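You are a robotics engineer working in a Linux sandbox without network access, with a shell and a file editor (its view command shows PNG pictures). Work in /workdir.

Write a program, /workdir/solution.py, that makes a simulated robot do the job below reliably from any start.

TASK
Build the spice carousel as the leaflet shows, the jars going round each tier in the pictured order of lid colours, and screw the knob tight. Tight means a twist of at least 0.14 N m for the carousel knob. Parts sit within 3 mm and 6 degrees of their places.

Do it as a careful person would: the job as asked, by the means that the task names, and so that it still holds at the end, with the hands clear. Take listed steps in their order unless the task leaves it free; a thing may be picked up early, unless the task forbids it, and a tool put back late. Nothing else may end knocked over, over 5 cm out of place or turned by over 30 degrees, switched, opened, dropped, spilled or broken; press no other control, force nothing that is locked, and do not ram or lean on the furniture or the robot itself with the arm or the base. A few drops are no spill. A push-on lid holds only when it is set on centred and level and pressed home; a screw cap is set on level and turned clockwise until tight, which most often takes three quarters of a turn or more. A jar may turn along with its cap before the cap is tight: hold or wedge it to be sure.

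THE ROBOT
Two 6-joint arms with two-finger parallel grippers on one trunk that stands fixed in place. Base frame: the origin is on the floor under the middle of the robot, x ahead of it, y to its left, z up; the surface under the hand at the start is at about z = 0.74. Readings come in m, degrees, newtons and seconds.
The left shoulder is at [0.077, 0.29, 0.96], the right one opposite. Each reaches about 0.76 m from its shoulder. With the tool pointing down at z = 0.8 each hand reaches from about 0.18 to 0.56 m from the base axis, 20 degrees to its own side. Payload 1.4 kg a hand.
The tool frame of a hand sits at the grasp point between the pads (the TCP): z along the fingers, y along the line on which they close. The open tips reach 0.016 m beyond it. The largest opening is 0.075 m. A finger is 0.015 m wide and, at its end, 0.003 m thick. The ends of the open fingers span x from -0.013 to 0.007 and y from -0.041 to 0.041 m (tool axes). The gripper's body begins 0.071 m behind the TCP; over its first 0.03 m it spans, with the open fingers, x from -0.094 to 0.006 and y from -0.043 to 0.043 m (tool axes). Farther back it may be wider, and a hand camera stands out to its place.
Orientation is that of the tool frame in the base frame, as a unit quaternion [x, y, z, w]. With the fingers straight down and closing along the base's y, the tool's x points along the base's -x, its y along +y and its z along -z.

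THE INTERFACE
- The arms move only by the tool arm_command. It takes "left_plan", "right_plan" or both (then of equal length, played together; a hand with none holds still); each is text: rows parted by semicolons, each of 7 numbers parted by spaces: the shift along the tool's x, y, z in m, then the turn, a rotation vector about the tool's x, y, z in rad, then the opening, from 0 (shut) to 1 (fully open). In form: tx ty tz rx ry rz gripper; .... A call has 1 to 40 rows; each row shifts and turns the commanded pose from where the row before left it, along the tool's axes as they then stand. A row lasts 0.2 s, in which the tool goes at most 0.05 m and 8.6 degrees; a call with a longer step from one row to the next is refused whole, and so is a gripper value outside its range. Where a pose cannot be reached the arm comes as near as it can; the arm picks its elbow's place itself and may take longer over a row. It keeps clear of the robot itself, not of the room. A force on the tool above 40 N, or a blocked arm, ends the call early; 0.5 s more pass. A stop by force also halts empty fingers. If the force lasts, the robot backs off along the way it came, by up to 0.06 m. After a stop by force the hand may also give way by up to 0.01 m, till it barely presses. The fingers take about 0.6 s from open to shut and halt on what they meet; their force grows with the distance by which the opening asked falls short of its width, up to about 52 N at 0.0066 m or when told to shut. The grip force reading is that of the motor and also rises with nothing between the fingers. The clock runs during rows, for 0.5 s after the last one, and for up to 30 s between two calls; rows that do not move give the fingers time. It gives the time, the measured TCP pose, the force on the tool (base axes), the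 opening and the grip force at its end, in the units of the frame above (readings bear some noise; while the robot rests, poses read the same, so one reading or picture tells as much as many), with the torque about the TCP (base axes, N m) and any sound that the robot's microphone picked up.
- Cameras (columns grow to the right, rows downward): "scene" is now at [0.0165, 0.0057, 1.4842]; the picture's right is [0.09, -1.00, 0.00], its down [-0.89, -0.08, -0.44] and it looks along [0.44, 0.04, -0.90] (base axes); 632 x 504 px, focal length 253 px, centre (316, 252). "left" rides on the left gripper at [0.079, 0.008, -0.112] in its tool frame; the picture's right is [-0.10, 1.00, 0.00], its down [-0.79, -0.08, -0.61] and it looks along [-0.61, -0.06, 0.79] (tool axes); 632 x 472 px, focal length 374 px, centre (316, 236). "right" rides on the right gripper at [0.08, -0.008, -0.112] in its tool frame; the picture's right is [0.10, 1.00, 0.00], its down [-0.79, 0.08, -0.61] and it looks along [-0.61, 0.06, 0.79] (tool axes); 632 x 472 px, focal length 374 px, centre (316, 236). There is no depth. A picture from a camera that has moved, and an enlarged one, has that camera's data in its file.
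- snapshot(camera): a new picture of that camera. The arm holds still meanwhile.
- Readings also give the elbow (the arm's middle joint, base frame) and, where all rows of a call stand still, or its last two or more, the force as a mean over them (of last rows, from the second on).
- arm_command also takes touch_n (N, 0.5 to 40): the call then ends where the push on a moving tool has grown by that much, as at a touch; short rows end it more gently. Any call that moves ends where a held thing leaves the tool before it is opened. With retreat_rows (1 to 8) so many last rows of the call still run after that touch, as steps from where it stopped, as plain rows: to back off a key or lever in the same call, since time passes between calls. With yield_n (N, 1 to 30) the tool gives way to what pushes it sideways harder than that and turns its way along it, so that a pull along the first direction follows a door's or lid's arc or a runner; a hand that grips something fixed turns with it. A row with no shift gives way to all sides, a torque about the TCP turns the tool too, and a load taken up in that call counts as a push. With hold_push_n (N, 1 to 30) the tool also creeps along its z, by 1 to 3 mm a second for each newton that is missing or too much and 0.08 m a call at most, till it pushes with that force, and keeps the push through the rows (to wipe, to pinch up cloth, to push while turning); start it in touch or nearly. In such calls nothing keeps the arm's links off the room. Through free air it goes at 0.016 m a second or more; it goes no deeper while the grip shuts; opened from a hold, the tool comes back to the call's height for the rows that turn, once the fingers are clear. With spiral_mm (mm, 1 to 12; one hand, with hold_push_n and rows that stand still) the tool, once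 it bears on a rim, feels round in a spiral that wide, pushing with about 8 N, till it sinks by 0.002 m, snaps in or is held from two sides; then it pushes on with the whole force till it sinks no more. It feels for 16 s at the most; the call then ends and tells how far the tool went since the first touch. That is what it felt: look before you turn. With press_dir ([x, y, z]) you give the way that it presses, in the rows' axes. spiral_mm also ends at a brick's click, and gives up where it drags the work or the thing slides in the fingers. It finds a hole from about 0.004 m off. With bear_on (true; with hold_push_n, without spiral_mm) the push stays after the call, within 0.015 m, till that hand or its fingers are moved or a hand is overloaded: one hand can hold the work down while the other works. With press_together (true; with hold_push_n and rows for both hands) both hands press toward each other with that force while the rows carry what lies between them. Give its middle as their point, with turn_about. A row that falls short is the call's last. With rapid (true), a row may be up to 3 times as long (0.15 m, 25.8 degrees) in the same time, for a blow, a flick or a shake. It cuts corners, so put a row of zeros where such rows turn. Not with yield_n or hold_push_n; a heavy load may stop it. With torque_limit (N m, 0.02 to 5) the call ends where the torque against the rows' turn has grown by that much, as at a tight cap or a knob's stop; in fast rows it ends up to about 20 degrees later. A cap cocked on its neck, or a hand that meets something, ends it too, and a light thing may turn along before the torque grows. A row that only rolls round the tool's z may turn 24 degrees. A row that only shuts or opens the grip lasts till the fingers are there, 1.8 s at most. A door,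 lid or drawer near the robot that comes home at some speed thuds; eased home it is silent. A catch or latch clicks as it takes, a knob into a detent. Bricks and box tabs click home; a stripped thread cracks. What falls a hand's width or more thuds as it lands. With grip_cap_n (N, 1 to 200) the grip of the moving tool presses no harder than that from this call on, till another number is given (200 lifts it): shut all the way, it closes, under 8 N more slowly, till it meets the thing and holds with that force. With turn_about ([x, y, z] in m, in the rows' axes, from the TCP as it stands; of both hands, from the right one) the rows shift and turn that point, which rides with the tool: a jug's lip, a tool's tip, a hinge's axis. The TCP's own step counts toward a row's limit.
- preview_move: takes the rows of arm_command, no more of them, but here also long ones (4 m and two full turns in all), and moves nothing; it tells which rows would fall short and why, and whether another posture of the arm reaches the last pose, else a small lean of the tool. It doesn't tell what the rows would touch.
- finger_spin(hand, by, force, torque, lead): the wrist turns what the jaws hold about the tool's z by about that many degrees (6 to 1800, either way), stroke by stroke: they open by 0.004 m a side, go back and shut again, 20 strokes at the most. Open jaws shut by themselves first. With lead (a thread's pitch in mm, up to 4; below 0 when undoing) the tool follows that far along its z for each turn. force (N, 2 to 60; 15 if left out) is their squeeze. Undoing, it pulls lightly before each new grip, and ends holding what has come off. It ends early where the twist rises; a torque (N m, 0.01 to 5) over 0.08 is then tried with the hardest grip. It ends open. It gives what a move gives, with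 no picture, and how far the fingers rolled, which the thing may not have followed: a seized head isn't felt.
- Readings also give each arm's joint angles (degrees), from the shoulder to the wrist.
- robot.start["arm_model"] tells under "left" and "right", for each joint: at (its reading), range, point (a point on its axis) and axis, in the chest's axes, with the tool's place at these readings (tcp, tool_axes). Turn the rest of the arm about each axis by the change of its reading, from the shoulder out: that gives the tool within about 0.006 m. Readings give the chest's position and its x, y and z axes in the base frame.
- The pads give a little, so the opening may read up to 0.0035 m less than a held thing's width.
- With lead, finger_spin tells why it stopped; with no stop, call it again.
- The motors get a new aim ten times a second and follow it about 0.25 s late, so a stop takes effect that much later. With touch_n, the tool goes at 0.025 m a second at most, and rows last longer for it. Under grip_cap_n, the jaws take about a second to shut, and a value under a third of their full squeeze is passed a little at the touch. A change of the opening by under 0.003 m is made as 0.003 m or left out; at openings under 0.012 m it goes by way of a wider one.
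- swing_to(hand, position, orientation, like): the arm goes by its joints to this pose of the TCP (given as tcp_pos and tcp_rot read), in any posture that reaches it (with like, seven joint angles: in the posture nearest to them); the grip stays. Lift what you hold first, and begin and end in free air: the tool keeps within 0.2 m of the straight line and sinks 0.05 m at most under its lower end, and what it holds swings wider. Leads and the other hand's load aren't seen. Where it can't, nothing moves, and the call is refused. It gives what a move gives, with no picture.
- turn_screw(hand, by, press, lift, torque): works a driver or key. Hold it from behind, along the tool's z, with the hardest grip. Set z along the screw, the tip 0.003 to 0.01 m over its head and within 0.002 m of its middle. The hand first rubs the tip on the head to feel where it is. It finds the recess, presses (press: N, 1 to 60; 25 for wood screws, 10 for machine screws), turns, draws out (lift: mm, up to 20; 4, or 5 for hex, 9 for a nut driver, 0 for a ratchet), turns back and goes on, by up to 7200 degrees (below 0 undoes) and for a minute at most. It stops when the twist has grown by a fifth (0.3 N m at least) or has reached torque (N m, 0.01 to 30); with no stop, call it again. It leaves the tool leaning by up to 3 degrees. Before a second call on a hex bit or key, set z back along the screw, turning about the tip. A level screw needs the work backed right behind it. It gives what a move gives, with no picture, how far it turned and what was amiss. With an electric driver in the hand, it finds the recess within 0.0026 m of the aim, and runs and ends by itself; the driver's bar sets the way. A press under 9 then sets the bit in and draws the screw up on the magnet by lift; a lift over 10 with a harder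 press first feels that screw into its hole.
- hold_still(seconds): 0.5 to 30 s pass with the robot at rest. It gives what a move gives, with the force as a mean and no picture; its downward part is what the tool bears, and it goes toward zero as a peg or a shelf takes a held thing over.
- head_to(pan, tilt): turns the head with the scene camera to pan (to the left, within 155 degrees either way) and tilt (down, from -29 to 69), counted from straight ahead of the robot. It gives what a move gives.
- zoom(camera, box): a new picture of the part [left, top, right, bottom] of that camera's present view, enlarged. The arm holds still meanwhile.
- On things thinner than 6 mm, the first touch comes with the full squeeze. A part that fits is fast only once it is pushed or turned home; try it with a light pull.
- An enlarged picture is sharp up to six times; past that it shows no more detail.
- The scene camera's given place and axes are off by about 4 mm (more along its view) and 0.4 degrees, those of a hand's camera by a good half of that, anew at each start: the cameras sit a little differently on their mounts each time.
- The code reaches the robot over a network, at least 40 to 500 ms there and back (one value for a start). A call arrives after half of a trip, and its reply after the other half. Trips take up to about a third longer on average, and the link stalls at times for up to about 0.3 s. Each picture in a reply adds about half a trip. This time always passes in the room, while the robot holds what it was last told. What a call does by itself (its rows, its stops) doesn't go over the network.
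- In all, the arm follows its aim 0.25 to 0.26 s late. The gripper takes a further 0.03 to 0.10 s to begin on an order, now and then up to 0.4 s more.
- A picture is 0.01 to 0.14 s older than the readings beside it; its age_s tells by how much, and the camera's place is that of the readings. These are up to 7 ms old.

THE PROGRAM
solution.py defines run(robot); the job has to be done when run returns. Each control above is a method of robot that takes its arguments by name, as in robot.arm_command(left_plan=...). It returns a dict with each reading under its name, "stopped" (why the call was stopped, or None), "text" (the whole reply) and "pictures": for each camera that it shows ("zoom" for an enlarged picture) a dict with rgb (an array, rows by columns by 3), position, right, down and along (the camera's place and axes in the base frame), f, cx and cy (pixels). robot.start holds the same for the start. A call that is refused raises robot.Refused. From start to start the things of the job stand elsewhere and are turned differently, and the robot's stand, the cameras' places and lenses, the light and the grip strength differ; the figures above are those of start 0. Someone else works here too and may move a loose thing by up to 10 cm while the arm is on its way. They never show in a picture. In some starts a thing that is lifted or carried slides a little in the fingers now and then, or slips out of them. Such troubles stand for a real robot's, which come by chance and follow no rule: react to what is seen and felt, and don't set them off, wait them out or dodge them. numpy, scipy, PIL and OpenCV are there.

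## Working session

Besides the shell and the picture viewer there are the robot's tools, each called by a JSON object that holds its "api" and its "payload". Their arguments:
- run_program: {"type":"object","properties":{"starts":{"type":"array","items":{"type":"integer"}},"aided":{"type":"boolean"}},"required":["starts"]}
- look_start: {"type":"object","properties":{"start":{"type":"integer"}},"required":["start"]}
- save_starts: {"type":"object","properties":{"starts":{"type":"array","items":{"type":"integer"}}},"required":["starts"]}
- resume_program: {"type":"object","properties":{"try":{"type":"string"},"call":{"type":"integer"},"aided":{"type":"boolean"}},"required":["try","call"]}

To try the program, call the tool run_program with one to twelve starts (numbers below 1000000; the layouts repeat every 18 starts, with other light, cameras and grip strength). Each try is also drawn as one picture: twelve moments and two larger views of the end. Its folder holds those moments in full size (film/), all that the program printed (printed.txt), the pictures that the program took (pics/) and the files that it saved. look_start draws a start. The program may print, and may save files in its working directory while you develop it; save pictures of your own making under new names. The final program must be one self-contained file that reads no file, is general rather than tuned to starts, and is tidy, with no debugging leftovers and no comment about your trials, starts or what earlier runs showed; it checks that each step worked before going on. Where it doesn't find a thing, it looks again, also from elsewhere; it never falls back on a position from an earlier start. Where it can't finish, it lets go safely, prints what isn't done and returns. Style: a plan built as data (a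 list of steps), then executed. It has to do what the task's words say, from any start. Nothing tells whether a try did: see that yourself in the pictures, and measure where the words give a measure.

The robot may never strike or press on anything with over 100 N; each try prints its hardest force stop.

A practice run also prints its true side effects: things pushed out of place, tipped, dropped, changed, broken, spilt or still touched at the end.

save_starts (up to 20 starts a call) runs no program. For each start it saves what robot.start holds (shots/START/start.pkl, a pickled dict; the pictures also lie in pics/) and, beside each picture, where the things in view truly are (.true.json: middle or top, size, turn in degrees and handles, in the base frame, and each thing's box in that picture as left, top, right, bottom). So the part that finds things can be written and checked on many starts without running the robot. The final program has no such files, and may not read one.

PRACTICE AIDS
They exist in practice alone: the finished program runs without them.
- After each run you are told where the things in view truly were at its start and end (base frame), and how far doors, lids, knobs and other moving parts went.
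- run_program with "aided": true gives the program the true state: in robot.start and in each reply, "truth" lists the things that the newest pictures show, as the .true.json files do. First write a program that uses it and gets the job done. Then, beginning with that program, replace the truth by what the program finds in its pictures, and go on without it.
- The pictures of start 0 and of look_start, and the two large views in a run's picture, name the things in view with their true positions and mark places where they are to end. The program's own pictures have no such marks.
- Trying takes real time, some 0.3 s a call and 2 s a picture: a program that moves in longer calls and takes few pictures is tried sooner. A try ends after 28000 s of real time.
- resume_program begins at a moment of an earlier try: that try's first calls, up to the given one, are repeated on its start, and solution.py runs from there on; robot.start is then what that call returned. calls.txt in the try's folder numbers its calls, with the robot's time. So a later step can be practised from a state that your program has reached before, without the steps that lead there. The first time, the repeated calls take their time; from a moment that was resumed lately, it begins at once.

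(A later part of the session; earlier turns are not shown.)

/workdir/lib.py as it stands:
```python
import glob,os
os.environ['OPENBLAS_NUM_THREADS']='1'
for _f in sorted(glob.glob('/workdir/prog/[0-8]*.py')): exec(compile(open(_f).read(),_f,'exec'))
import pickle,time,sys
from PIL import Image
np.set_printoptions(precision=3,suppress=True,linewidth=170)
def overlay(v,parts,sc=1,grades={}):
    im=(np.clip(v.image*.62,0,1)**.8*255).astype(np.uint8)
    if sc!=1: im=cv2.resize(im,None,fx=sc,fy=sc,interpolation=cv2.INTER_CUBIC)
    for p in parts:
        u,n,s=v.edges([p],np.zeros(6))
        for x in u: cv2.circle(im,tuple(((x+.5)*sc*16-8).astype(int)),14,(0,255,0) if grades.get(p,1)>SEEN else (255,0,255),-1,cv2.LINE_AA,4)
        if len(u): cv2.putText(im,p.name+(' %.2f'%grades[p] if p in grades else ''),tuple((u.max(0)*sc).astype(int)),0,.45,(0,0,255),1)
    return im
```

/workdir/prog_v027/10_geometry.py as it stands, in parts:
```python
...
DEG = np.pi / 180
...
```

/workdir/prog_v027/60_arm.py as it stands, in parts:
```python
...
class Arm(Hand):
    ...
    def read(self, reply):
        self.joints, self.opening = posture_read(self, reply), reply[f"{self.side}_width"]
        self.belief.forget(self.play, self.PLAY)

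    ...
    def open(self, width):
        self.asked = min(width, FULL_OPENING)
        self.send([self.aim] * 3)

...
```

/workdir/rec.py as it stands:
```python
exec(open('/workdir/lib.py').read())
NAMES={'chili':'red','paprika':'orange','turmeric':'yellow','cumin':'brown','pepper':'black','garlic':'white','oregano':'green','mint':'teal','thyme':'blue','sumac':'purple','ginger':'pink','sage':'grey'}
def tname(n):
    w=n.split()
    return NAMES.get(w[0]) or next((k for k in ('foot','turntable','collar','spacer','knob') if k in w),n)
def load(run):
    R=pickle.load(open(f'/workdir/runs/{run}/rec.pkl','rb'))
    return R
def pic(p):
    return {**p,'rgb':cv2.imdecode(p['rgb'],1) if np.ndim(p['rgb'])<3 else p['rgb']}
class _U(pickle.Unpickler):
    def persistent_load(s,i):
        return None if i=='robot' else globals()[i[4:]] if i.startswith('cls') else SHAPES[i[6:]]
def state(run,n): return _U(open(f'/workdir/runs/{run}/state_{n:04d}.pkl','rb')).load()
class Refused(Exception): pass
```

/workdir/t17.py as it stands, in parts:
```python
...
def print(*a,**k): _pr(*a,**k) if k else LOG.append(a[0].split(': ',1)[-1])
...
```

```bash
cd /workdir && cat > t74.py <<'E'
exec(open('rec.py').read())
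def strokes(run):
    R=load(run);prev=None;rows=[];yaw=None
    for n,name,k,r in R:
        for t in r.get('truth') or []:
            if tname(t['name'])=='knob':
                if rows and rows[-1]['adv'] is None and yaw is not None: rows[-1]['adv']=(yaw-t['yaw']+60)%360-60;rows[-1]['z']=t['centre'][2]
                yaw=t['yaw']
        if 'torque_limit' in k:
            h='left' if 'left_plan' in k else 'right'
            f=lambda r:Rotation.from_quat(r[h+'_tcp_rot'])
            d=(f(r)*f(prev).inv()).as_rotvec()/DEG;s=r['stopped']
            rows.append(dict(n=n,h=h[0],turn=-d[2],T0=-prev[h+'_torque'][2],T=-r[h+'_torque'][2],row=int(s.split()[3]) if s else 0,adv=None,z=None,tilt=np.arccos(-f(r).as_matrix()[2,2])/DEG))
        if 'left_tcp_rot' in r: prev=r
    return rows
if __name__=='__main__':
  for run in sys.argv[1:]:
    rows=strokes(run)
    if not rows: continue
    tot=sum(r['adv'] if r['adv'] is not None else r['turn'] for r in rows)
    print(run[-2:],rows[0]['h'],'tilt %.0f'%rows[0]['tilt'],len(rows),'strokes %.2f turns, false %d:'%(tot/360,sum(r['row']>0 for r in rows[:-7])),' | '.join('r%d t%.0f a%s T%.2f'%(r['row'],r['turn'],'?' if r['adv'] is None else '%.0f'%r['adv'],r['T']) for r in rows[-7:]))
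E
python t74.py $(ls runs | grep -E '^02[56]_')
```

```text
73 r tilt 36 42 strokes 6.02 turns, false 26: r0 t119 a? T-0.07 | r0 t119 a? T-0.02 | r0 t119 a? T-0.03 | r0 t119 a? T-0.05 | r0 t119 a? T0.02 | r14 t63 a? T0.20 | r4 t3 a? T0.30
74 r tilt 39 29 strokes 6.01 turns, false 0: r0 t79 a? T-0.07 | r0 t80 a? T-0.00 | r0 t80 a? T-0.04 | r0 t80 a? T-0.02 | r0 t79 a? T-0.18 | r4 t7 a? T0.28 | r4 t4 a? T0.29
76 l tilt 50 21 strokes 6.06 turns, false 0: r0 t119 a? T-0.02 | r0 t120 a? T-0.07 | r0 t120 a? T-0.02 | r0 t119 a? T-0.08 | r5 t12 a? T0.29 | r8 t22 a? T0.34 | r4 t1 a? T0.26
77 l tilt 40 22 strokes 6.01 turns, false 1: r0 t120 a? T-0.03 | r0 t119 a? T-0.01 | r5 t11 a? T0.13 | r25 t118 a? T0.11 | r4 t2 a? T0.13 | r4 t3 a? T0.31 | r3 t1 a? T0.18
79 l tilt 55 22 strokes 6.13 turns, false 2: r0 t119 a? T-0.06 | r0 t119 a? T-0.04 | r0 t119 a? T-0.02 | r0 t119 a? T-0.09 | r0 t119 a? T-0.09 | r9 t22 a? T0.30 | r4 t2 a? T0.22
83 l tilt 33 20 strokes 5.98 turns, false 0: r0 t119 a? T-0.06 | r0 t119 a? T-0.03 | r0 t119 a? T-0.05 | r0 t120 a? T-0.09 | r0 t119 a? T-0.18 | r4 t4 a? T0.28 | r4 t3 a? T0.32
87 l tilt 53 21 strokes 6.01 turns, false 0: r0 t119 a? T-0.02 | r0 t119 a? T-0.06 | r0 t119 a? T-0.04 | r0 t119 a? T-0.08 | r4 t5 a? T0.26 | r7 t15 a? T0.34 | r4 t3 a? T0.29
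88 r tilt 40 21 strokes 5.99 turns, false 1: r0 t119 a? T-0.04 | r0 t119 a? T-0.01 | r0 t119 a? T-0.02 | r0 t119 a? T-0.02 | r0 t119 a? T-0.11 | r4 t4 a? T0.28 | r4 t2 a? T0.28
89 r tilt 40 22 strokes 6.09 turns, false 3: r0 t119 a? T-0.04 | r0 t119 a? T-0.11 | r0 t119 a? T-0.06 | r0 t119 a? T-0.04 | r0 t120 a? T-0.02 | r22 t100 a? T0.26 | r4 t3 a? T0.33
90 r tilt 37 23 strokes 5.99 turns, false 3: r0 t120 a? T-0.05 | r0 t119 a? T-0.03 | r0 t119 a? T-0.03 | r0 t120 a? T-0.04 | r18 t88 a? T0.13 | r4 t4 a? T0.30 | r4 t3 a? T0.31
91 r tilt 39 28 strokes 6.32 turns, false 5: r0 t119 a? T-0.10 | r6 t20 a? T0.13 | r4 t2 a? T0.11 | r0 t119 a? T-0.29 | r3 t1 a? T0.04 | r4 t2 a? T0.18 | r4 t2 a? T0.18
92 r tilt 39 30 strokes 6.03 turns, false 0: r0 t80 a? T-0.01 | r0 t80 a? T-0.04 | r0 t80 a? T-0.03 | r0 t79 a? T-0.13 | r4 t7 a? T0.25 | r4 t13 a? T0.34 | r3 t4 a? T0.26
93 r tilt 42 23 strokes 6.74 turns, false 0: r0 t119 a? T-0.03 | r0 t119 a? T-0.12 | r0 t120 a? T-0.22 | r0 t120 a? T-0.23 | r4 t2 a? T0.27 | r10 t33 a? T0.34 | r4 t2 a? T0.32
94 l tilt 50 21 strokes 6.06 turns, false 0: r0 t120 a? T-0.10 | r0 t119 a? T-0.05 | r0 t120 a? T-0.02 | r0 t119 a? T-0.12 | r5 t8 a? T0.05 | r8 t21 a? T0.34 | r4 t1 a? T0.26
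95 l tilt 40 20 strokes 5.99 turns, false 0: r0 t119 a? T-0.09 | r0 t119 a? T-0.08 | r0 t119 a? T-0.04 | r0 t119 a? T0.01 | r0 t119 a? T-0.15 | r4 t5 a? T0.21 | r4 t4 a? T0.28
96 l tilt 38 22 strokes 6.02 turns, false 3: r0 t119 a? T-0.06 | r0 t120 a? T-0.05 | r0 t120 a? T-0.03 | r0 t119 a? T-0.02 | r0 t119 a? T-0.01 | r20 t92 a? T0.18 | r4 t2 a? T0.30
97 l tilt 55 37 strokes 6.07 turns, false 19: r0 t120 a? T0.01 | r0 t120 a? T-0.05 | r0 t120 a? T-0.00 | r7 t14 a? T0.09 | r9 t27 a? T0.10 | r23 t102 a? T0.31 | r4 t2 a? T0.27
98 l tilt 46 29 strokes 5.99 turns, false 0: r0 t80 a? T-0.05 | r0 t80 a? T-0.03 | r0 t80 a? T0.01 | r0 t79 a? T-0.05 | r0 t80 a? T-0.10 | r4 t6 a? T0.24 | r4 t5 a? T0.32
99 r tilt 32 20 strokes 6.05 turns, false 0: r0 t120 a? T-0.05 | r0 t120 a? T-0.05 | r0 t120 a? T-0.00 | r0 t119 a? T-0.03 | r0 t119 a? T-0.04 | r7 t26 a? T0.32 | r4 t3 a? T0.31
```

```bash
cd /workdir && ls && cmp solution.py solution_v027.py && echo same && wc -l prog/*.py && diff -r prog prog_v027 && echo prog-same
```

```text
__pycache__
build.sh
dev
ed.py
exp
layouts.pkl
lib.py
mont.py
pics
prog
prog_v017
prog_v022
prog_v025
prog_v026
prog_v027
rec.py
runs
shots
solution.py
solution_v027.py
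src
start0
t1.py
t10.py
t11.py
t12.py
t13.py
t14.py
t15.py
t16.py
t17.py
t2.py
t20.py
t21.py
t22.py
t23.py
t24.py
t25.py
t26.py
t27.py
t28.py
t29.py
t3.py
t30.py
t31.py
t32.py
t33.py
t34.py
t35.py
t36.py
t37.py
t38.py
t39.py
t4.py
t40.py
t41.py
t42.py
t43.py
t44.py
t45.py
t46.py
t5.py
t50.py
t51.py
t52.py
t53.py
t54.py
t55.py
t56.py
t57.py
t58.py
t6.py
t60.py
t61.py
t62.py
t63.py
t64.py
t65.py
t66.py
t67.py
t68.py
t69.py
t7.py
t70.py
t71.py
t72.py
t73.py
t74.py
t8.py
t9.py
same
   38 prog/00_head.py
  149 prog/10_geometry.py
  209 prog/20_shapes.py
  209 prog/30_world.py
  283 prog/40_vision.py
  157 prog/45_scene.py
  132 prog/50_planning.py
  167 prog/60_arm.py
  622 prog/70_skills.py
   13 prog/80_run.py
 1979 total
prog-same
```

```bash
cd /workdir && sed -n 1,330p prog/70_skills.py
```

```text
# ---------------------------------------------------------------------------- doing the job

GRIP_FORCE = 30
EMPTY = 12 * MM  # a shut hand that reads less holds nothing
TIGHT = 0.22  # N m, safely above the 0.14 asked for
FIRM = 0.18  # N m that must remain after such a stop, as the joints' friction can set one off, too
MOST_STROKES = 90
IN_HAND = spread((1.5, 0.5, 1.5), (1, 3, 1))
CREEP = spread((1.5, 0.1, 1.5), (0.3, 2, 0.3))  # in the fingers, from one look to the next
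ATTEMPTS = 8
EASY = 2  # the cost up to which a stance leaves good room
MOST_SPIN = 80 * DEG  # of a tier, in one go

HEAD_POSES = [(0, 60), (6, 55), (-6, 65)]  # pan and tilt in degrees
# Where the hand cameras look from (x, y to the own side, z, heading to the own side, tilt).
LOOKOUTS = [(0.36, 0.3, 1.03, 0, 15), (0.27, 0.12, 1.02, -140, 0), (0.27, 0.3, 0.98, -100, -15),
            (0.36, 0.08, 1.05, -20, 10), (0.3, 0.35, 1.02, 40, 0), (0.46, 0.3, 1.05, -10, 25)]

Choice = namedtuple("Choice", "cost arm stance")


class Job:
    def __init__(self, robot):
        self.robot, self.world = robot, World()
        self.arms = self.world.hands = [Arm(robot, self.world, side) for side in SIDES]
        self.scene = self.whole = self.spots = None
        self.mishaps = Trouble, robot.Refused, np.linalg.LinAlgError
        self.stack, self.first_ring = [], {}
        self.goals = {}  # for each part that has been on its way, where it belongs

    # ------------------------------------------------------------------------ looking

    def prepare(self):
        """Clear the view, seek the parts and learn both arms' errors."""
        for arm in self.arms:
            arm.follow(np.array([arm.joints, np.r_[arm.joints[0], arm.parked[1:]], arm.parked]), 0.03)
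            arm.anchor(arm.parked)
        if not any(self.overview(pan, tilt) for pan, tilt in HEAD_POSES):
            raise Trouble("the leaflet and the foot were not found")
        for arm in self.arms:
            for lookout in LOOKOUTS[:2]:
                self.look_from(arm, lookout)
        self.world.belief.pin(self.scene.slots)

    def overview(self, pan, tilt):
        """Turn the head and seek everything from there. Returns whether the leaflet and the foot were found."""
        self.robot.head_to(pan=pan, tilt=tilt)
        picture = self.robot.snapshot(camera="scene")["pictures"]["scene"]
        self.scene = Body(self.world.belief, None, camera_pose(picture), spread((3, 0, 4), 0.3))
        self.whole = View(self.world, self.scene, picture)
        score, frame = self.close_up(grid((0.5, 0.92), (-0.3, 0.3), (TABLE, TABLE + 0.2))).leaflet()
        if score > 0.5:
            self.world.leaflet = [LEAFLET.moved(frame)]
        panorama = self.panorama()
        panorama.calibrate(Marks(self.world.belief, None, PLATE_EDGE))
        self.survey(panorama)
        return bool(self.world.leaflet) and self.world.foot.known

    def zoom(self, left, top, width, height):
        box = [float(x) for x in (left, top, left + width, top + height)]
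        return self.robot.zoom(camera="scene", box=box)["pictures"]["zoom"]

    def panorama(self):
        """The whole workspace at four times the scene camera's scale."""
        height, width = np.array(self.whole.image.shape[:2]) // 4
        top = round(self.whole.project(grid(WORKSPACE[0], (0,), (TABLE,)))[:, 1].mean()) - height
        tiles = [[self.zoom(i * width, top + j * height, width, height) for i in range(4)] for j in range(2)]
        rgb = np.vstack([np.hstack([tile["rgb"] for tile in row]) for row in tiles])
        return View(self.world, self.scene, {**tiles[0][0], "rgb": rgb})

    def close_up(self, points):
        """The scene camera's view of some points and what lies around them."""
        full = np.array(self.whole.image.shape[1::-1])
        pixels = self.whole.project(points)
        size = full * np.clip(((np.ptp(pixels, axis=0) + 20) / full).max(), 1 / 6, 1)
        corner = ((pixels.min(0) + pixels.max(0) - size) / 2).clip(0, full - size)
        return View(self.world, self.scene, self.zoom(*corner, *size))

    def survey(self, view):
        """Update the belief from a view, and seek the missing parts in it."""
        grades = self.world.check(view)
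        self.world.search(view)
        return grades

    def look(self, arm, seek=False):
        if arm.load:
            arm.load.loosen(CREEP)
        view = View(self.world, arm.camera, self.robot.snapshot(camera=arm.side)["pictures"][arm.side])
        if arm.opening > FULL_OPENING - MM:
            view.calibrate(arm.fingers)
        grades = self.world.check_from_hand(view)
        if seek:
            self.world.search(view)
        return grades

    def look_from(self, arm, lookout):
        x, y, z, heading, tilt = self.world.random.normal(lookout, self.world.unrest * np.array([0.03, 0.05, 0, 15, 5]))
        self.give_way(arm)
        tool = pose((x, y * arm.sign, z)) @ tool_turn(heading * arm.sign * DEG, tilt * DEG)
        goal = arm.solve(tool).clip(LOWEST + LIMIT_SLACK, HIGHEST - LIMIT_SLACK)
        if min(Room(self.world, arm, FULL_OPENING).clearance(goal)) > 0.02:
            arm.travel(goal)
            self.look(arm, seek=True)

    def give_way(self, arm=None):
        """Park the arms, all but one."""
        for other in self.arms:
            if other is not arm and abs(other.joints - other.parked).max() > 5 * DEG:
                other.rise()
                other.travel(other.parked)

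    def find_all(self):
        """Seek the missing parts: from above, at their goals, and then with each hand's camera."""
        if self.world.missing():
            self.give_way()
            self.survey(self.panorama())
        for part in self.world.missing():
            if part in self.goals:
                self.seen_at(part, self.goals[part])
        for arm in self.arms:
            for lookout in LOOKOUTS[1:]:
                if self.world.missing() and not arm.load:
                    self.look_from(arm, lookout)
        self.world.bar = 0.75 * self.world.bar if self.world.missing() else WORTH
        if self.world.missing():
            raise Trouble("not found: " + ", ".join(part.name for part in self.world.missing()))

    def shown(self, part):
        return self.world.check(self.close_up(part.rods().skin())).get(part, 0) > SEEN

    def seen_at(self, part, goal, arm=None):
        """Whether a hand's camera or the scene camera shows a part at a goal; if not, it is missing."""
        part.attach(*goal)
        part.known = True
        if arm and (self.look(arm).get(part, 0) > SEEN or self.shown(part)):
            return True
        self.give_way()
        if not self.shown(part):
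            self.lose(part)
        return part.known

    def lose(self, part):
        if part.parent in self.arms:
            part.parent.load = None
        if part in self.stack:
            self.stack.remove(part)
        part.attach(None, part.pose(), ON_TABLE)
        part.known = False

    def holds(self, arm):
        """Whether a hand's opening and its camera tell that the load is where it is believed to be."""
        return arm.opening > arm.load.width() - 6 * MM and self.look(arm).get(arm.load, 1) > LOST

    def check_load(self, arm):
        if not self.holds(arm):
            raise Trouble(f"the {arm.load.name} part is not in the hand as it should be")

    def home_in(self, arm, target, point, tolerance, helped=False):
        """Look and settle until a point of the tool's frame is where the target pose puts it."""
        for _ in range(7):
            self.check_load(arm) if arm.load else self.look(arm)
            if helped:
                self.world.check(self.close_up(np.vstack([part.rods().skin() for part in (self.world.foot, arm.load)])))
            miss = carry(arm.pose(), point()) - carry(target(), point())
            if norm(miss * (1, 1, 0.5)) < tolerance:
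                return
            arm.settle(target())
            tolerance *= 1.15
        raise Trouble("the hand does not come to its place")

    # ------------------------------------------------------------------------ choosing

    def choose(self, part, give=None, frame=None, but=(), extra=()):
        """The best arm and stance to take a part, so that give(arm, held) has a stance to let go of it.

        For looking ahead, the part may be thought at another pose, with some parts gone and extra rods there.
        """
        frame = part.pose() if frame is None else frame
        offers = [(cost + norm((place_of(frame) - place_of(arm.base))[:2]) ** 2, arm, tools, False)
                  for cost, tools in grips(part.shape, frame) for arm in self.arms]
        by_plate = PLATE.distance(raised(frame, 0.07)[None, :3, 3])[0] < 0.06
        slants = [(cost + 0.5, arm, tools, True) for cost, arm, tools, _ in offers if by_plate]
        best = Choice(np.inf, None, None)
        for cost, arm, tools, slanted in sorted(offers + slants, key=lambda offer: offer[0]):
            if cost < best.cost and slack(arm.solve(tools)).max() > LIMIT_SLACK:
                width = part.shape.width(inverse(tools[0]) @ frame)
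                room = Room(self.world, arm, (width, width + 2 * SPARE), but=[part, *but], extra=extra)
                take = room.stance(tools, slanted=slanted)
                cost += take.cost
                if give and cost < best.cost:
                    cost += give(arm, inverse(take.tool) @ frame).cost
                best = Choice(cost, arm, take) if cost < best.cost else best
        return best

    def relay(self, part, but=()):
        """The best way to take a part so that it can be put on the table again."""
        return self.choose(part, partial(self.on_table, part), but=but)

    def later_cost(self, part, frame):
        """How hard it will be to take a part at a pose once the carousel has grown until that part's turn."""
        height = 105 if part.name in (*LOWER, "spacer", "turntable") else 195
        carousel = rod(85, 0, height, place_of(self.world.foot.pose()))
        return self.choose(part, frame=frame, but=self.world.loose(), extra=[carousel]).cost

    def in_the_way(self, part):
        """The loose part that most hinders the taking of a part."""
        others = [other for other in self.world.loose() if other is not part]
        _, arm, stance = self.relay(part, but=others)
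        if not arm or not others:
            self.lose(part)
            raise Trouble(f"there is no grip on the {part.name} part")
        skin = carry(stance.tool, arm.skin(part.shape.width(inverse(stance.tool) @ part.pose()) + 2 * SPARE))
        return min(others, key=lambda other: other.rods().distance(skin).min())

    def seat(self, part=None):
        """The place on the post where the next part comes to rest."""
        height = FOOT_TOP + sum(below.shape.height for below in self.stack if below.name != "knob")
        return place_of(self.world.foot.pose()) + (THREAD_START if part and part.name == "knob" else height) * Z

    def post_top(self):
        return place_of(self.world.foot.pose()) + POST_TOP * Z

    def on_post(self, part, arm, held):
        """The stance in which a hand lets go of a part on the post: as low as the post lets it come."""
        seat, top = self.seat(part), self.post_top()
        skin = carry(inverse(held), arm.skin(part.shape.width(held)))
        over = skin[norm(skin[:, :2], axis=1) < 11 * MM, 2]
        drop = max(0, top[2] + 8 * MM - over.min(initial=1) - seat[2])
        if drop > max(0, top[2] - seat[2] - 15 * MM) or abs(held[1, 2]) > 0.7:
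            return NO_STANCE
        room = Room(self.world, arm, parting(part.shape, held), but=[part, self.world.foot, *self.stack[-1:]])
        lifts = np.linspace(0, max(top[2] + 25 * MM - seat[2] - drop, part.shape.height + 5 * MM - skin[:, 2].min()), 4)
        stance = room.stance(holding_tools(held, seat + drop * Z), lifts, len(lifts))
        return stance._replace(cost=stance.cost + 2 * drop)

    def table_stances(self, part, arm, held):
        """Stances in which a hand puts a part on free spots, the handiest first: standing, and then lying."""
        room = Room(self.world, arm, parting(part.shape, held), but=[part])
        free = Rods(room.rods).distance(self.spots + 0.015 * Z) - part.shape.radius
        reach = norm((self.spots - place_of(arm.base))[:, :2], axis=1)
        spots = []
        for i in np.argsort(0.3 * abs(reach - 0.34) + 0.1 * abs(self.spots[:, 1]) - np.minimum(free, 0.1)):
            if free[i] > 0.02 and reach[i] < 0.55 and all(norm(self.spots[i] - spot) > 0.05 for spot in spots):
                spots.append(self.spots[i])
        lying = part.shape.lying() if len(part.shape.bands) else None
        ways = [(0, spot, HEADINGS, 0) for spot in spots[:8] if abs(held[1, 2]) < 0.7]
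        ways += [(2, spot + lying[2, 3] * Z, headings, np.arccos(lying[2, 2]))
                 for spot in spots[:4] if lying is not None for headings in np.split(HEADINGS, 9)]
        for cost, *way in ways:
            stance = room.stance(holding_tools(held, *way))
            if stance.cost < EASY:
                yield stance._replace(cost=cost + stance.cost)

    def on_table(self, part, arm, held):
        return next(self.table_stances(part, arm, held), NO_STANCE)

    def stroke(self, knob):
        """The arm that turns the knob best, and its tool's poses about the foot through one clockwise stroke."""
        offers, foot = [], pose(place_of(self.world.foot.pose()))
        for cost, tools in grips(knob.shape, pose(self.seat() + 2 * MM * Z)):
            for arm in self.arms:
                slacks = slack(arm.solve(raised(tools[:, None], LIFTS[:3]))).min(1)
                for first, count in grid(range(len(tools)), (5, 9, 13)):
                    steps = first - np.arange(count)
                    strain = 3 * np.exp(-slacks[steps].min() / (4 * DEG))
                    offers.append((cost + strain - 0.1 * count, arm, inverse(foot) @ tools[steps]))
        return min(offers, key=lambda offer: offer[0])[1:]

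    def in_ring(self, jar, ring, arm, held):
        """The stance in which a hand lets go of a jar in the ring at a place."""
        return Room(self.world, arm, parting(jar.shape, held), but=[jar]).stance(holding_tools(held, ring))

    def nearest_arm(self, part):
        return min(self.arms, key=lambda arm: norm(place_of(part.pose()) - place_of(arm.base)))

    def ring_cost(self, jar, ring):
        """How hard it is for the arm next to a jar to set it in the ring at a place."""
        holds = [inverse(tools[0]) for _, tools in islice(grips(jar.shape, pose()), 7, len(TILTS), 2)]
        return min(self.in_ring(jar, ring, self.nearest_arm(jar), held).cost for held in holds)

    def ring(self, lid):
        """The top turntable, and the place on it for a lid colour."""
        tier = [part for part in self.stack if part.name == "turntable"][-1]
        lids, spots = LOWER if lid in LOWER else UPPER, RINGS + RING_FLOOR * Z
        if tier not in self.first_ring:
            jars, rings = [self.part(name) for name in lids], carry(tier.pose(), spots)
            places = np.array([place_of(jar.pose()) for jar in jars])
            costs = [norm(places - np.roll(rings, -k, 0), axis=1).sum() + self.ring_cost(jars[0], ring) / 2
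                     for k, ring in enumerate(rings)]
            self.first_ring[tier] = np.argmin(costs)
        return tier, spots[(self.first_ring[tier] + lids.index(lid)) % 6]

    def part(self, name):
        """The part of that name to build in next: one that is on its way, or else the one nearest to the foot."""
        parts = [part for part in self.world.parts if part.name == name and part not in self.stack]
        return min(parts, key=lambda part: (not part.parent, norm(place_of(part.pose()) - self.seat())))

    # ------------------------------------------------------------------------ handling

    def fetch(self, part, give):
        """Get a part into a hand that has a stance to give it, by way of the table if need be."""
        for _ in range(8):
            if part.parent:
                arm, stance = part.parent, give(part.parent, part.local())
                if stance.tool is not None:
                    return arm, stance
                self.put_down(arm, lambda frame: self.choose(part, give, frame).cost)
            choice = self.choose(part, give)
            if choice.cost > 2 * EASY:
                relay = self.relay(part)
                choice = relay if relay.cost + 2 * EASY < choice.cost else choice
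            if choice.arm:
                self.take(part, choice.arm, choice.stance)
            else:
                self.set_aside(self.in_the_way(part), place_of(part.pose()))
        raise Trouble(f"no grip brings the {part.name} part to its place")

    def set_aside(self, part, away_from):
        """Move a part to a spot where it is easy to take later on."""
        _, arm, stance = self.relay(part)
        if not arm:
            raise Trouble(f"the {part.name} part cannot be set aside")

        def hardship(frame):
            return self.later_cost(part, frame) + EASY * (norm(place_of(frame) - away_from) < 0.17)

        self.take(part, arm, stance)
        self.put_down(arm, hardship)
```

```bash
cd /workdir && sed -n 330,622p prog/70_skills.py; cat prog/80_run.py
```

```text
        self.put_down(arm, hardship)

    def take(self, part, arm, stance):
        """Lift a part; what comes up wrongly is set back."""
        self.grasp(part, arm, stance)
        tool = arm.pose()
        arm.rise()
        if not self.holds(arm):
            if arm.opening > EMPTY:
                arm.dive(tool, stance.slanted)
                arm.open(arm.opening + 2 * LOOSE)
            self.lose(part)
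            raise Trouble(f"the {part.name} part did not come up as it should")

    def grasp(self, part, arm, stance):
        planned = part.pose()
        width = part.shape.width(inverse(stance.tool) @ planned)

        def target():
            shift = inverse(planned) @ part.pose()
            if not part.known or norm(place_of(shift)) > 8 * MM or norm(turn_of(shift)) > 10 * DEG:
                raise Trouble(f"the {part.name} part has been moved")
            return part.pose() @ inverse(planned) @ stance.tool

        self.give_way(arm)
        arm.asked = width + 2 * SPARE
        arm.travel(arm.posture(raised(target(), stance.lift, stance.slanted)))
        part.loosen(spread((2, 2, 0), (0, 0, 0 if part.upright() else 3)))
        self.look(arm)
        self.survey(self.close_up(place_of(planned) + 0.16 * circle(4)))
        room = Room(self.world, arm, (width, arm.asked), but=[part])
        way = arm.posture(raised(target(), np.linspace(0, stance.lift, 4), stance.slanted))
        if self.world.missing() or min(min(room.clearance(joints, at_table=True)) for joints in way) < -MM:
            raise Trouble(f"things around the {part.name} part have been moved")
        arm.dive(raised(target(), MM), stance.slanted)
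        self.home_in(arm, target, lambda: PAD[None], 2.2 * MM)
        part.apt_to_lie = True
        self.close_on(arm, part, width)
        held = inverse(arm.pose()) @ part.pose()
        part.attach(arm, pose(-carry(held, part.shape.middle)[0] * Y) @ held, IN_HAND)
        arm.load = part

    def close_on(self, arm, part, width):
        arm.shut(GRIP_FORCE)
        if not -3.5 * MM < arm.opening - width < 2 * MM:
            arm.open(width + 2 * SPARE)
            if not part.parent:
                self.lose(part)
            raise Trouble(f"the fingers did not close on the {part.name} part")

    def bring(self, arm, stance, place, gap, tolerance, helped=False):
        """Carry the load to a gap above place(); returns the tool's pose as a function of that height."""
        part, frame = arm.load, stance.tool @ arm.load.local()
        heading, lean = heading_of(stance.tool), np.arccos(frame[2, 2].clip(-1, 1))
        top = frame[2, 3] + stance.lift - place()[2]

        def over(height):
            return holding_tools(part.local(), place() + height * Z, heading, lean)

        self.world.check(self.close_up(place() + 0.13 * circle(4)))
        arm.travel(arm.posture(over(top)))
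        self.check_load(arm)
        arm.dive(over(gap + 2 * MM))
        self.home_in(arm, lambda: over(gap), lambda: place_of(part.local())[None], tolerance, helped)
        return over

    def let_go(self, arm, goal):
        """Open, rise, and look whether the part is now at its goal: a parent, a pose on it and its doubt."""
        part, opening, arm.load = arm.load, parting(arm.load.shape, arm.load.local()), None
        part.attach(*goal)
        arm.open(opening)
        if part.parent:
            self.jolt()
        arm.rise()
        if not self.seen_at(part, goal, arm):
            raise Trouble(f"the {part.name} part is not seen in its place")

    def jolt(self):
        """A touch may have shifted the foot, and the turntables spin and rock on the post."""
        self.world.foot.loosen(spread((1.5, 1.5, 0), 0))
        for part in self.stack:
            if part.name == "turntable":
                part.loosen(spread((0.2, 0.2, 0), (0.8, 0.8, 2)))

    def put_down(self, arm, hardship=lambda frame: 0):
        """Put the load on the table, at a pose from which it is not hard to go on."""
        part, offers = arm.load, []
        for stance in islice(self.table_stances(part, arm, part.local()), 16):
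            offers.append((hardship(stance.tool @ part.local()), stance))
            if offers[-1][0] < EASY:
                break
        if not offers:
            raise Trouble(f"there is no room to put the {part.name} part down")
        stance = min(offers, key=lambda offer: offer[0])[1]
        spot = place_of(stance.tool @ part.local())
        over = self.bring(arm, stance, lambda: spot, 6 * MM, 4 * MM)
        arm.settle(over(-MM), free=False)
        frame = part.pose()
        if part.upright():
            rest = pose(turn=bearing(frame[:, 0]) * Z)
        else:
            rest = pose(turn=bearing(frame[:, 2]) * Z) @ part.shape.lying()
        place = (place_of(frame) - place_of(rest)) * (1, 1, 0) + TABLE * Z
        self.let_go(arm, (None, pose(place) @ rest, spread((3, 3, 0.1), (0.02, 0.02, 6))))

    def recover(self):
        """Back off from the parts, and find out whether a hand has lost what it held."""
        self.jolt()
        for arm in self.arms:
            if arm.load:
                arm.shut(GRIP_FORCE)
                if arm.opening < EMPTY:
                    self.lose(arm.load)
            arm.rise()

    # ------------------------------------------------------------------------ the steps

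    def do(self, action, name):
        """Carry out one step of the plan, in several attempts if need be."""
        for attempt in range(ATTEMPTS):
            self.world.unrest = 0.3 * attempt
            try:
                if attempt:
                    self.recover()
                self.find_all()
                for arm in self.arms:
                    if arm.load and (arm.load.name != name or attempt % 3 == 2):
                        self.put_down(arm)
                return getattr(self, action)(name)
            except self.mishaps as trouble:
                print(f"{action} {name}: {trouble}")
        raise Trouble(f"{ATTEMPTS} attempts failed")

    def take_stock(self, _):
        """Note how far the parts are spread: that much of the table is surely there to use."""
        places = np.array([place_of(part.pose()) for part in self.world.parts])
        taken = self.world.rods().skin()[:, 1]
        self.world.sides = min(taken.min() - 0.06, -ROOM), max(taken.max() + 0.06, ROOM)
        (near, right, _), (far, left, _) = places.min(0), places.max(0)
        self.spots = grid(np.arange(max(near, 0.26), far, 0.03), np.arange(right, left, 0.03), (TABLE,))

    def make_room(self, _):
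        """Set aside the parts which the growing carousel would shut in."""
        for part in self.world.loose():
            later = self.later_cost(part, part.pose())
            if later > EASY and self.choose(part).cost < later - 0.5 and self.relay(part).arm:
                self.set_aside(part, self.seat())

    def thread(self, name):
        """Slide a part down the post."""
        part = self.part(name)
        if part.parent is not self.world.foot:
            self.slide_on(part)
        self.stack.append(part)

    def slide_on(self, part):
        arm, stance = self.fetch(part, partial(self.on_post, part))
        depth = place_of(stance.tool @ part.local())[2] - self.post_top()[2]
        seat = self.seat(part) - place_of(self.world.foot.pose())

        def goal():
            turn = turn_of(inverse(self.world.foot.pose()) @ part.pose()) * Z
            return self.world.foot, pose(seat, turn), spread((0.4, 0.4, 0.5), (0.3, 0.3, 5))

        over = self.bring(arm, stance, self.post_top, 4 * MM, 1.3 * MM, helped=True)
        self.goals[part] = goal()
        arm.settle(over(-10 * MM), rows=24, free=False)
        if place_of(part.pose())[2] - self.post_top()[2] > -3.5 * MM:
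            raise Trouble(f"the {part.name} did not go onto the post")
        arm.glide(over(depth), pace=0.006, free=False)
        self.let_go(arm, goal())

    def load(self, lid):
        """Set a jar in its ring, which is first spun round to the arm if it is hard to reach."""
        jar, (tier, spot) = self.part(lid), self.ring(lid)

        def ring():
            return carry(tier.pose(), spot[None])[0]

        def give(arm, held):
            return self.in_ring(jar, ring(), arm, held)

        for _ in range(3):
            way = place_of(self.nearest_arm(jar).base) - self.seat()
            turn = wrapped(bearing(way) - bearing(ring() - self.seat()), -90 * DEG)
            if (jar.parent or abs(turn) < 30 * DEG or self.ring_cost(jar, ring()) < EASY
                    or self.choose(jar, give).cost < 1.5 * EASY):
                break
            self.spin(tier, turn.clip(-MOST_SPIN, MOST_SPIN))
        if jar.parent is not tier:
            arm, stance = self.fetch(jar, give)
            self.goals[jar] = tier, pose(spot), spread((1, 1, 0.3), 0.2)
            over = self.bring(arm, stance, ring, RING_DEPTH + 5 * MM, 1.5 * MM)
            self.seat_jar(arm, over(-MM))

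    def seat_jar(self, arm, tool):
        """Press the held jar into its ring, feeling around if it sits on the rim, and let go."""
        jar = arm.load
        tier, local, _ = self.goals[jar]
        for shift in (0 * X, *3 * MM * circle(4)):
            arm.settle(pose(shift) @ tool, free=False)
            if (jar.pose() - tier.pose() @ local)[2, 3] < RING_DEPTH / 2:
                return self.let_go(arm, self.goals[jar])
        raise Trouble(f"the {jar.name} jar did not go into its ring")

    def spin(self, tier, turn):
        """Spin a tier by carrying one of its jars round, if there is one that lends itself to it."""
        jars = self.world.riders(tier)

        def swung(frame, turns):
            return pose(self.seat(), outer(turns, Z)) @ pose(-self.seat()) @ frame

        def at_end(jar, arm, held):
            room = Room(self.world, arm, parting(jar.shape, held), but=jars)
            return room.stance(swung(jar.pose() @ inverse(held), [turn]))

        offers = [(*self.choose(jar, partial(at_end, jar)), jar) for jar in jars]
        cost, arm, stance, jar = min(offers, key=lambda offer: offer[0], default=(np.inf, None, None, None))
        if cost > 3 * EASY:
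            return
        self.grasp(jar, arm, stance)
        tools, begun = swung(arm.pose(), np.linspace(0, turn, 12)), bearing(place_of(jar.pose()) - self.seat())
        try:
            arm.follow(np.vstack([arm.joints, arm.posture(raised(tools[1:], 3 * MM))]), 0.005, free=False)
        finally:
            tier.rest = tier.rest @ pose(turn=(bearing(place_of(jar.pose()) - self.seat()) - begun) * Z)
            tier.loosen(spread(0, (1, 1, 3)))
        self.seat_jar(arm, tools[-1])

    def tighten(self, _):
        """Turn the knob clockwise, stroke by stroke, until it withstands the torque twice and sits on its collar."""
        if self.stack[-1].name != "knob":
            self.thread("knob")
        knob = self.stack[-1]
        arm, stroke = self.stroke(knob)

        def tools(height=0):
            return pose(place_of(self.world.foot.pose()) + height * Z) @ stroke

        self.give_way(arm)
        arm.asked = knob.shape.grip + 2 * SPARE
        arm.travel(arm.posture(tools(LIFTS[2])[0]))
        if self.look(arm).get(knob, 1) < LOST and not self.shown(knob):
            self.lose(knob)
            raise Trouble("the knob has left the post")
        arm.dive(tools()[0])
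        held = 0
        for _ in range(MOST_STROKES):
            knob.loosen(spread((0, 0, 0.5), 0))
            self.home_in(arm, lambda: tools()[0], lambda: PAD[None], 2 * MM)
            self.close_on(arm, knob, knob.shape.grip)
            begun, path, torque = heading_of(arm.pose()), arm.posture(tools(-MM)), 0
            try:
                arm.follow(np.vstack([arm.joints, path[1:]]), 0.035, free=False, torque_limit=TIGHT)
            except Tight as stop:
                torque = stop.args[0]
            turn = wrapped(begun - heading_of(arm.pose()), -60 * DEG)
            knob.rest = raised(knob.rest, -PITCH * turn / (2 * np.pi))
            arm.open(knob.shape.grip + 2 * SPARE)
            held = 0 if torque < FIRM else 1 if turn > 10 * DEG else held + 1
            if held == 2:
                break
            back = arm.posture(tools()[:1 + abs(path - arm.joints).sum(1).argmin()])
            arm.follow(np.vstack([arm.joints, back[::-1]]), 0.045, free=False)
        else:
            raise Trouble("the knob turns without getting tight")
        arm.rise()
        knob.loosen(spread((0, 0, 1), 0))
        self.look(arm)
        self.world.check(self.close_up(knob.rods().skin()))
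        if place_of(knob.pose())[2] - self.seat()[2] > 3 * MM:
            raise Trouble("the knob has jammed above its collar")

    def inspect(self, name):
        """With the hands clear, see that each jar of a tier is in its ring, and put it back if not."""
        self.give_way()
        for jar in map(self.part, LOWER if name == "lower tier" else UPPER):
            if not jar.parent or not self.seen_at(jar, self.goals[jar]):
                self.find_all()
                self.load(jar.name)
                raise Trouble(f"the {jar.name} jar had left its ring")

    def finish(self):
        """Put down what a hand still holds, and take both hands clear."""
        for _ in range(3):
            try:
                self.recover()
                for arm in self.arms:
                    if arm.load:
                        self.put_down(arm)
                return self.give_way()
            except self.mishaps as trouble:
                print(f"Clearing the hands: {trouble}")


def run(robot):
    job, steps = Job(robot), list(PLAN)
    try:
        job.prepare()
        while steps:
            job.do(*steps[0])
            steps.pop(0)
    except job.mishaps as trouble:
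        print(f"Giving up: {trouble}")
    job.finish()
    print("Not done: " + "; ".join(map(" ".join, steps)) if steps else "The carousel is built and its knob is tight.")
```

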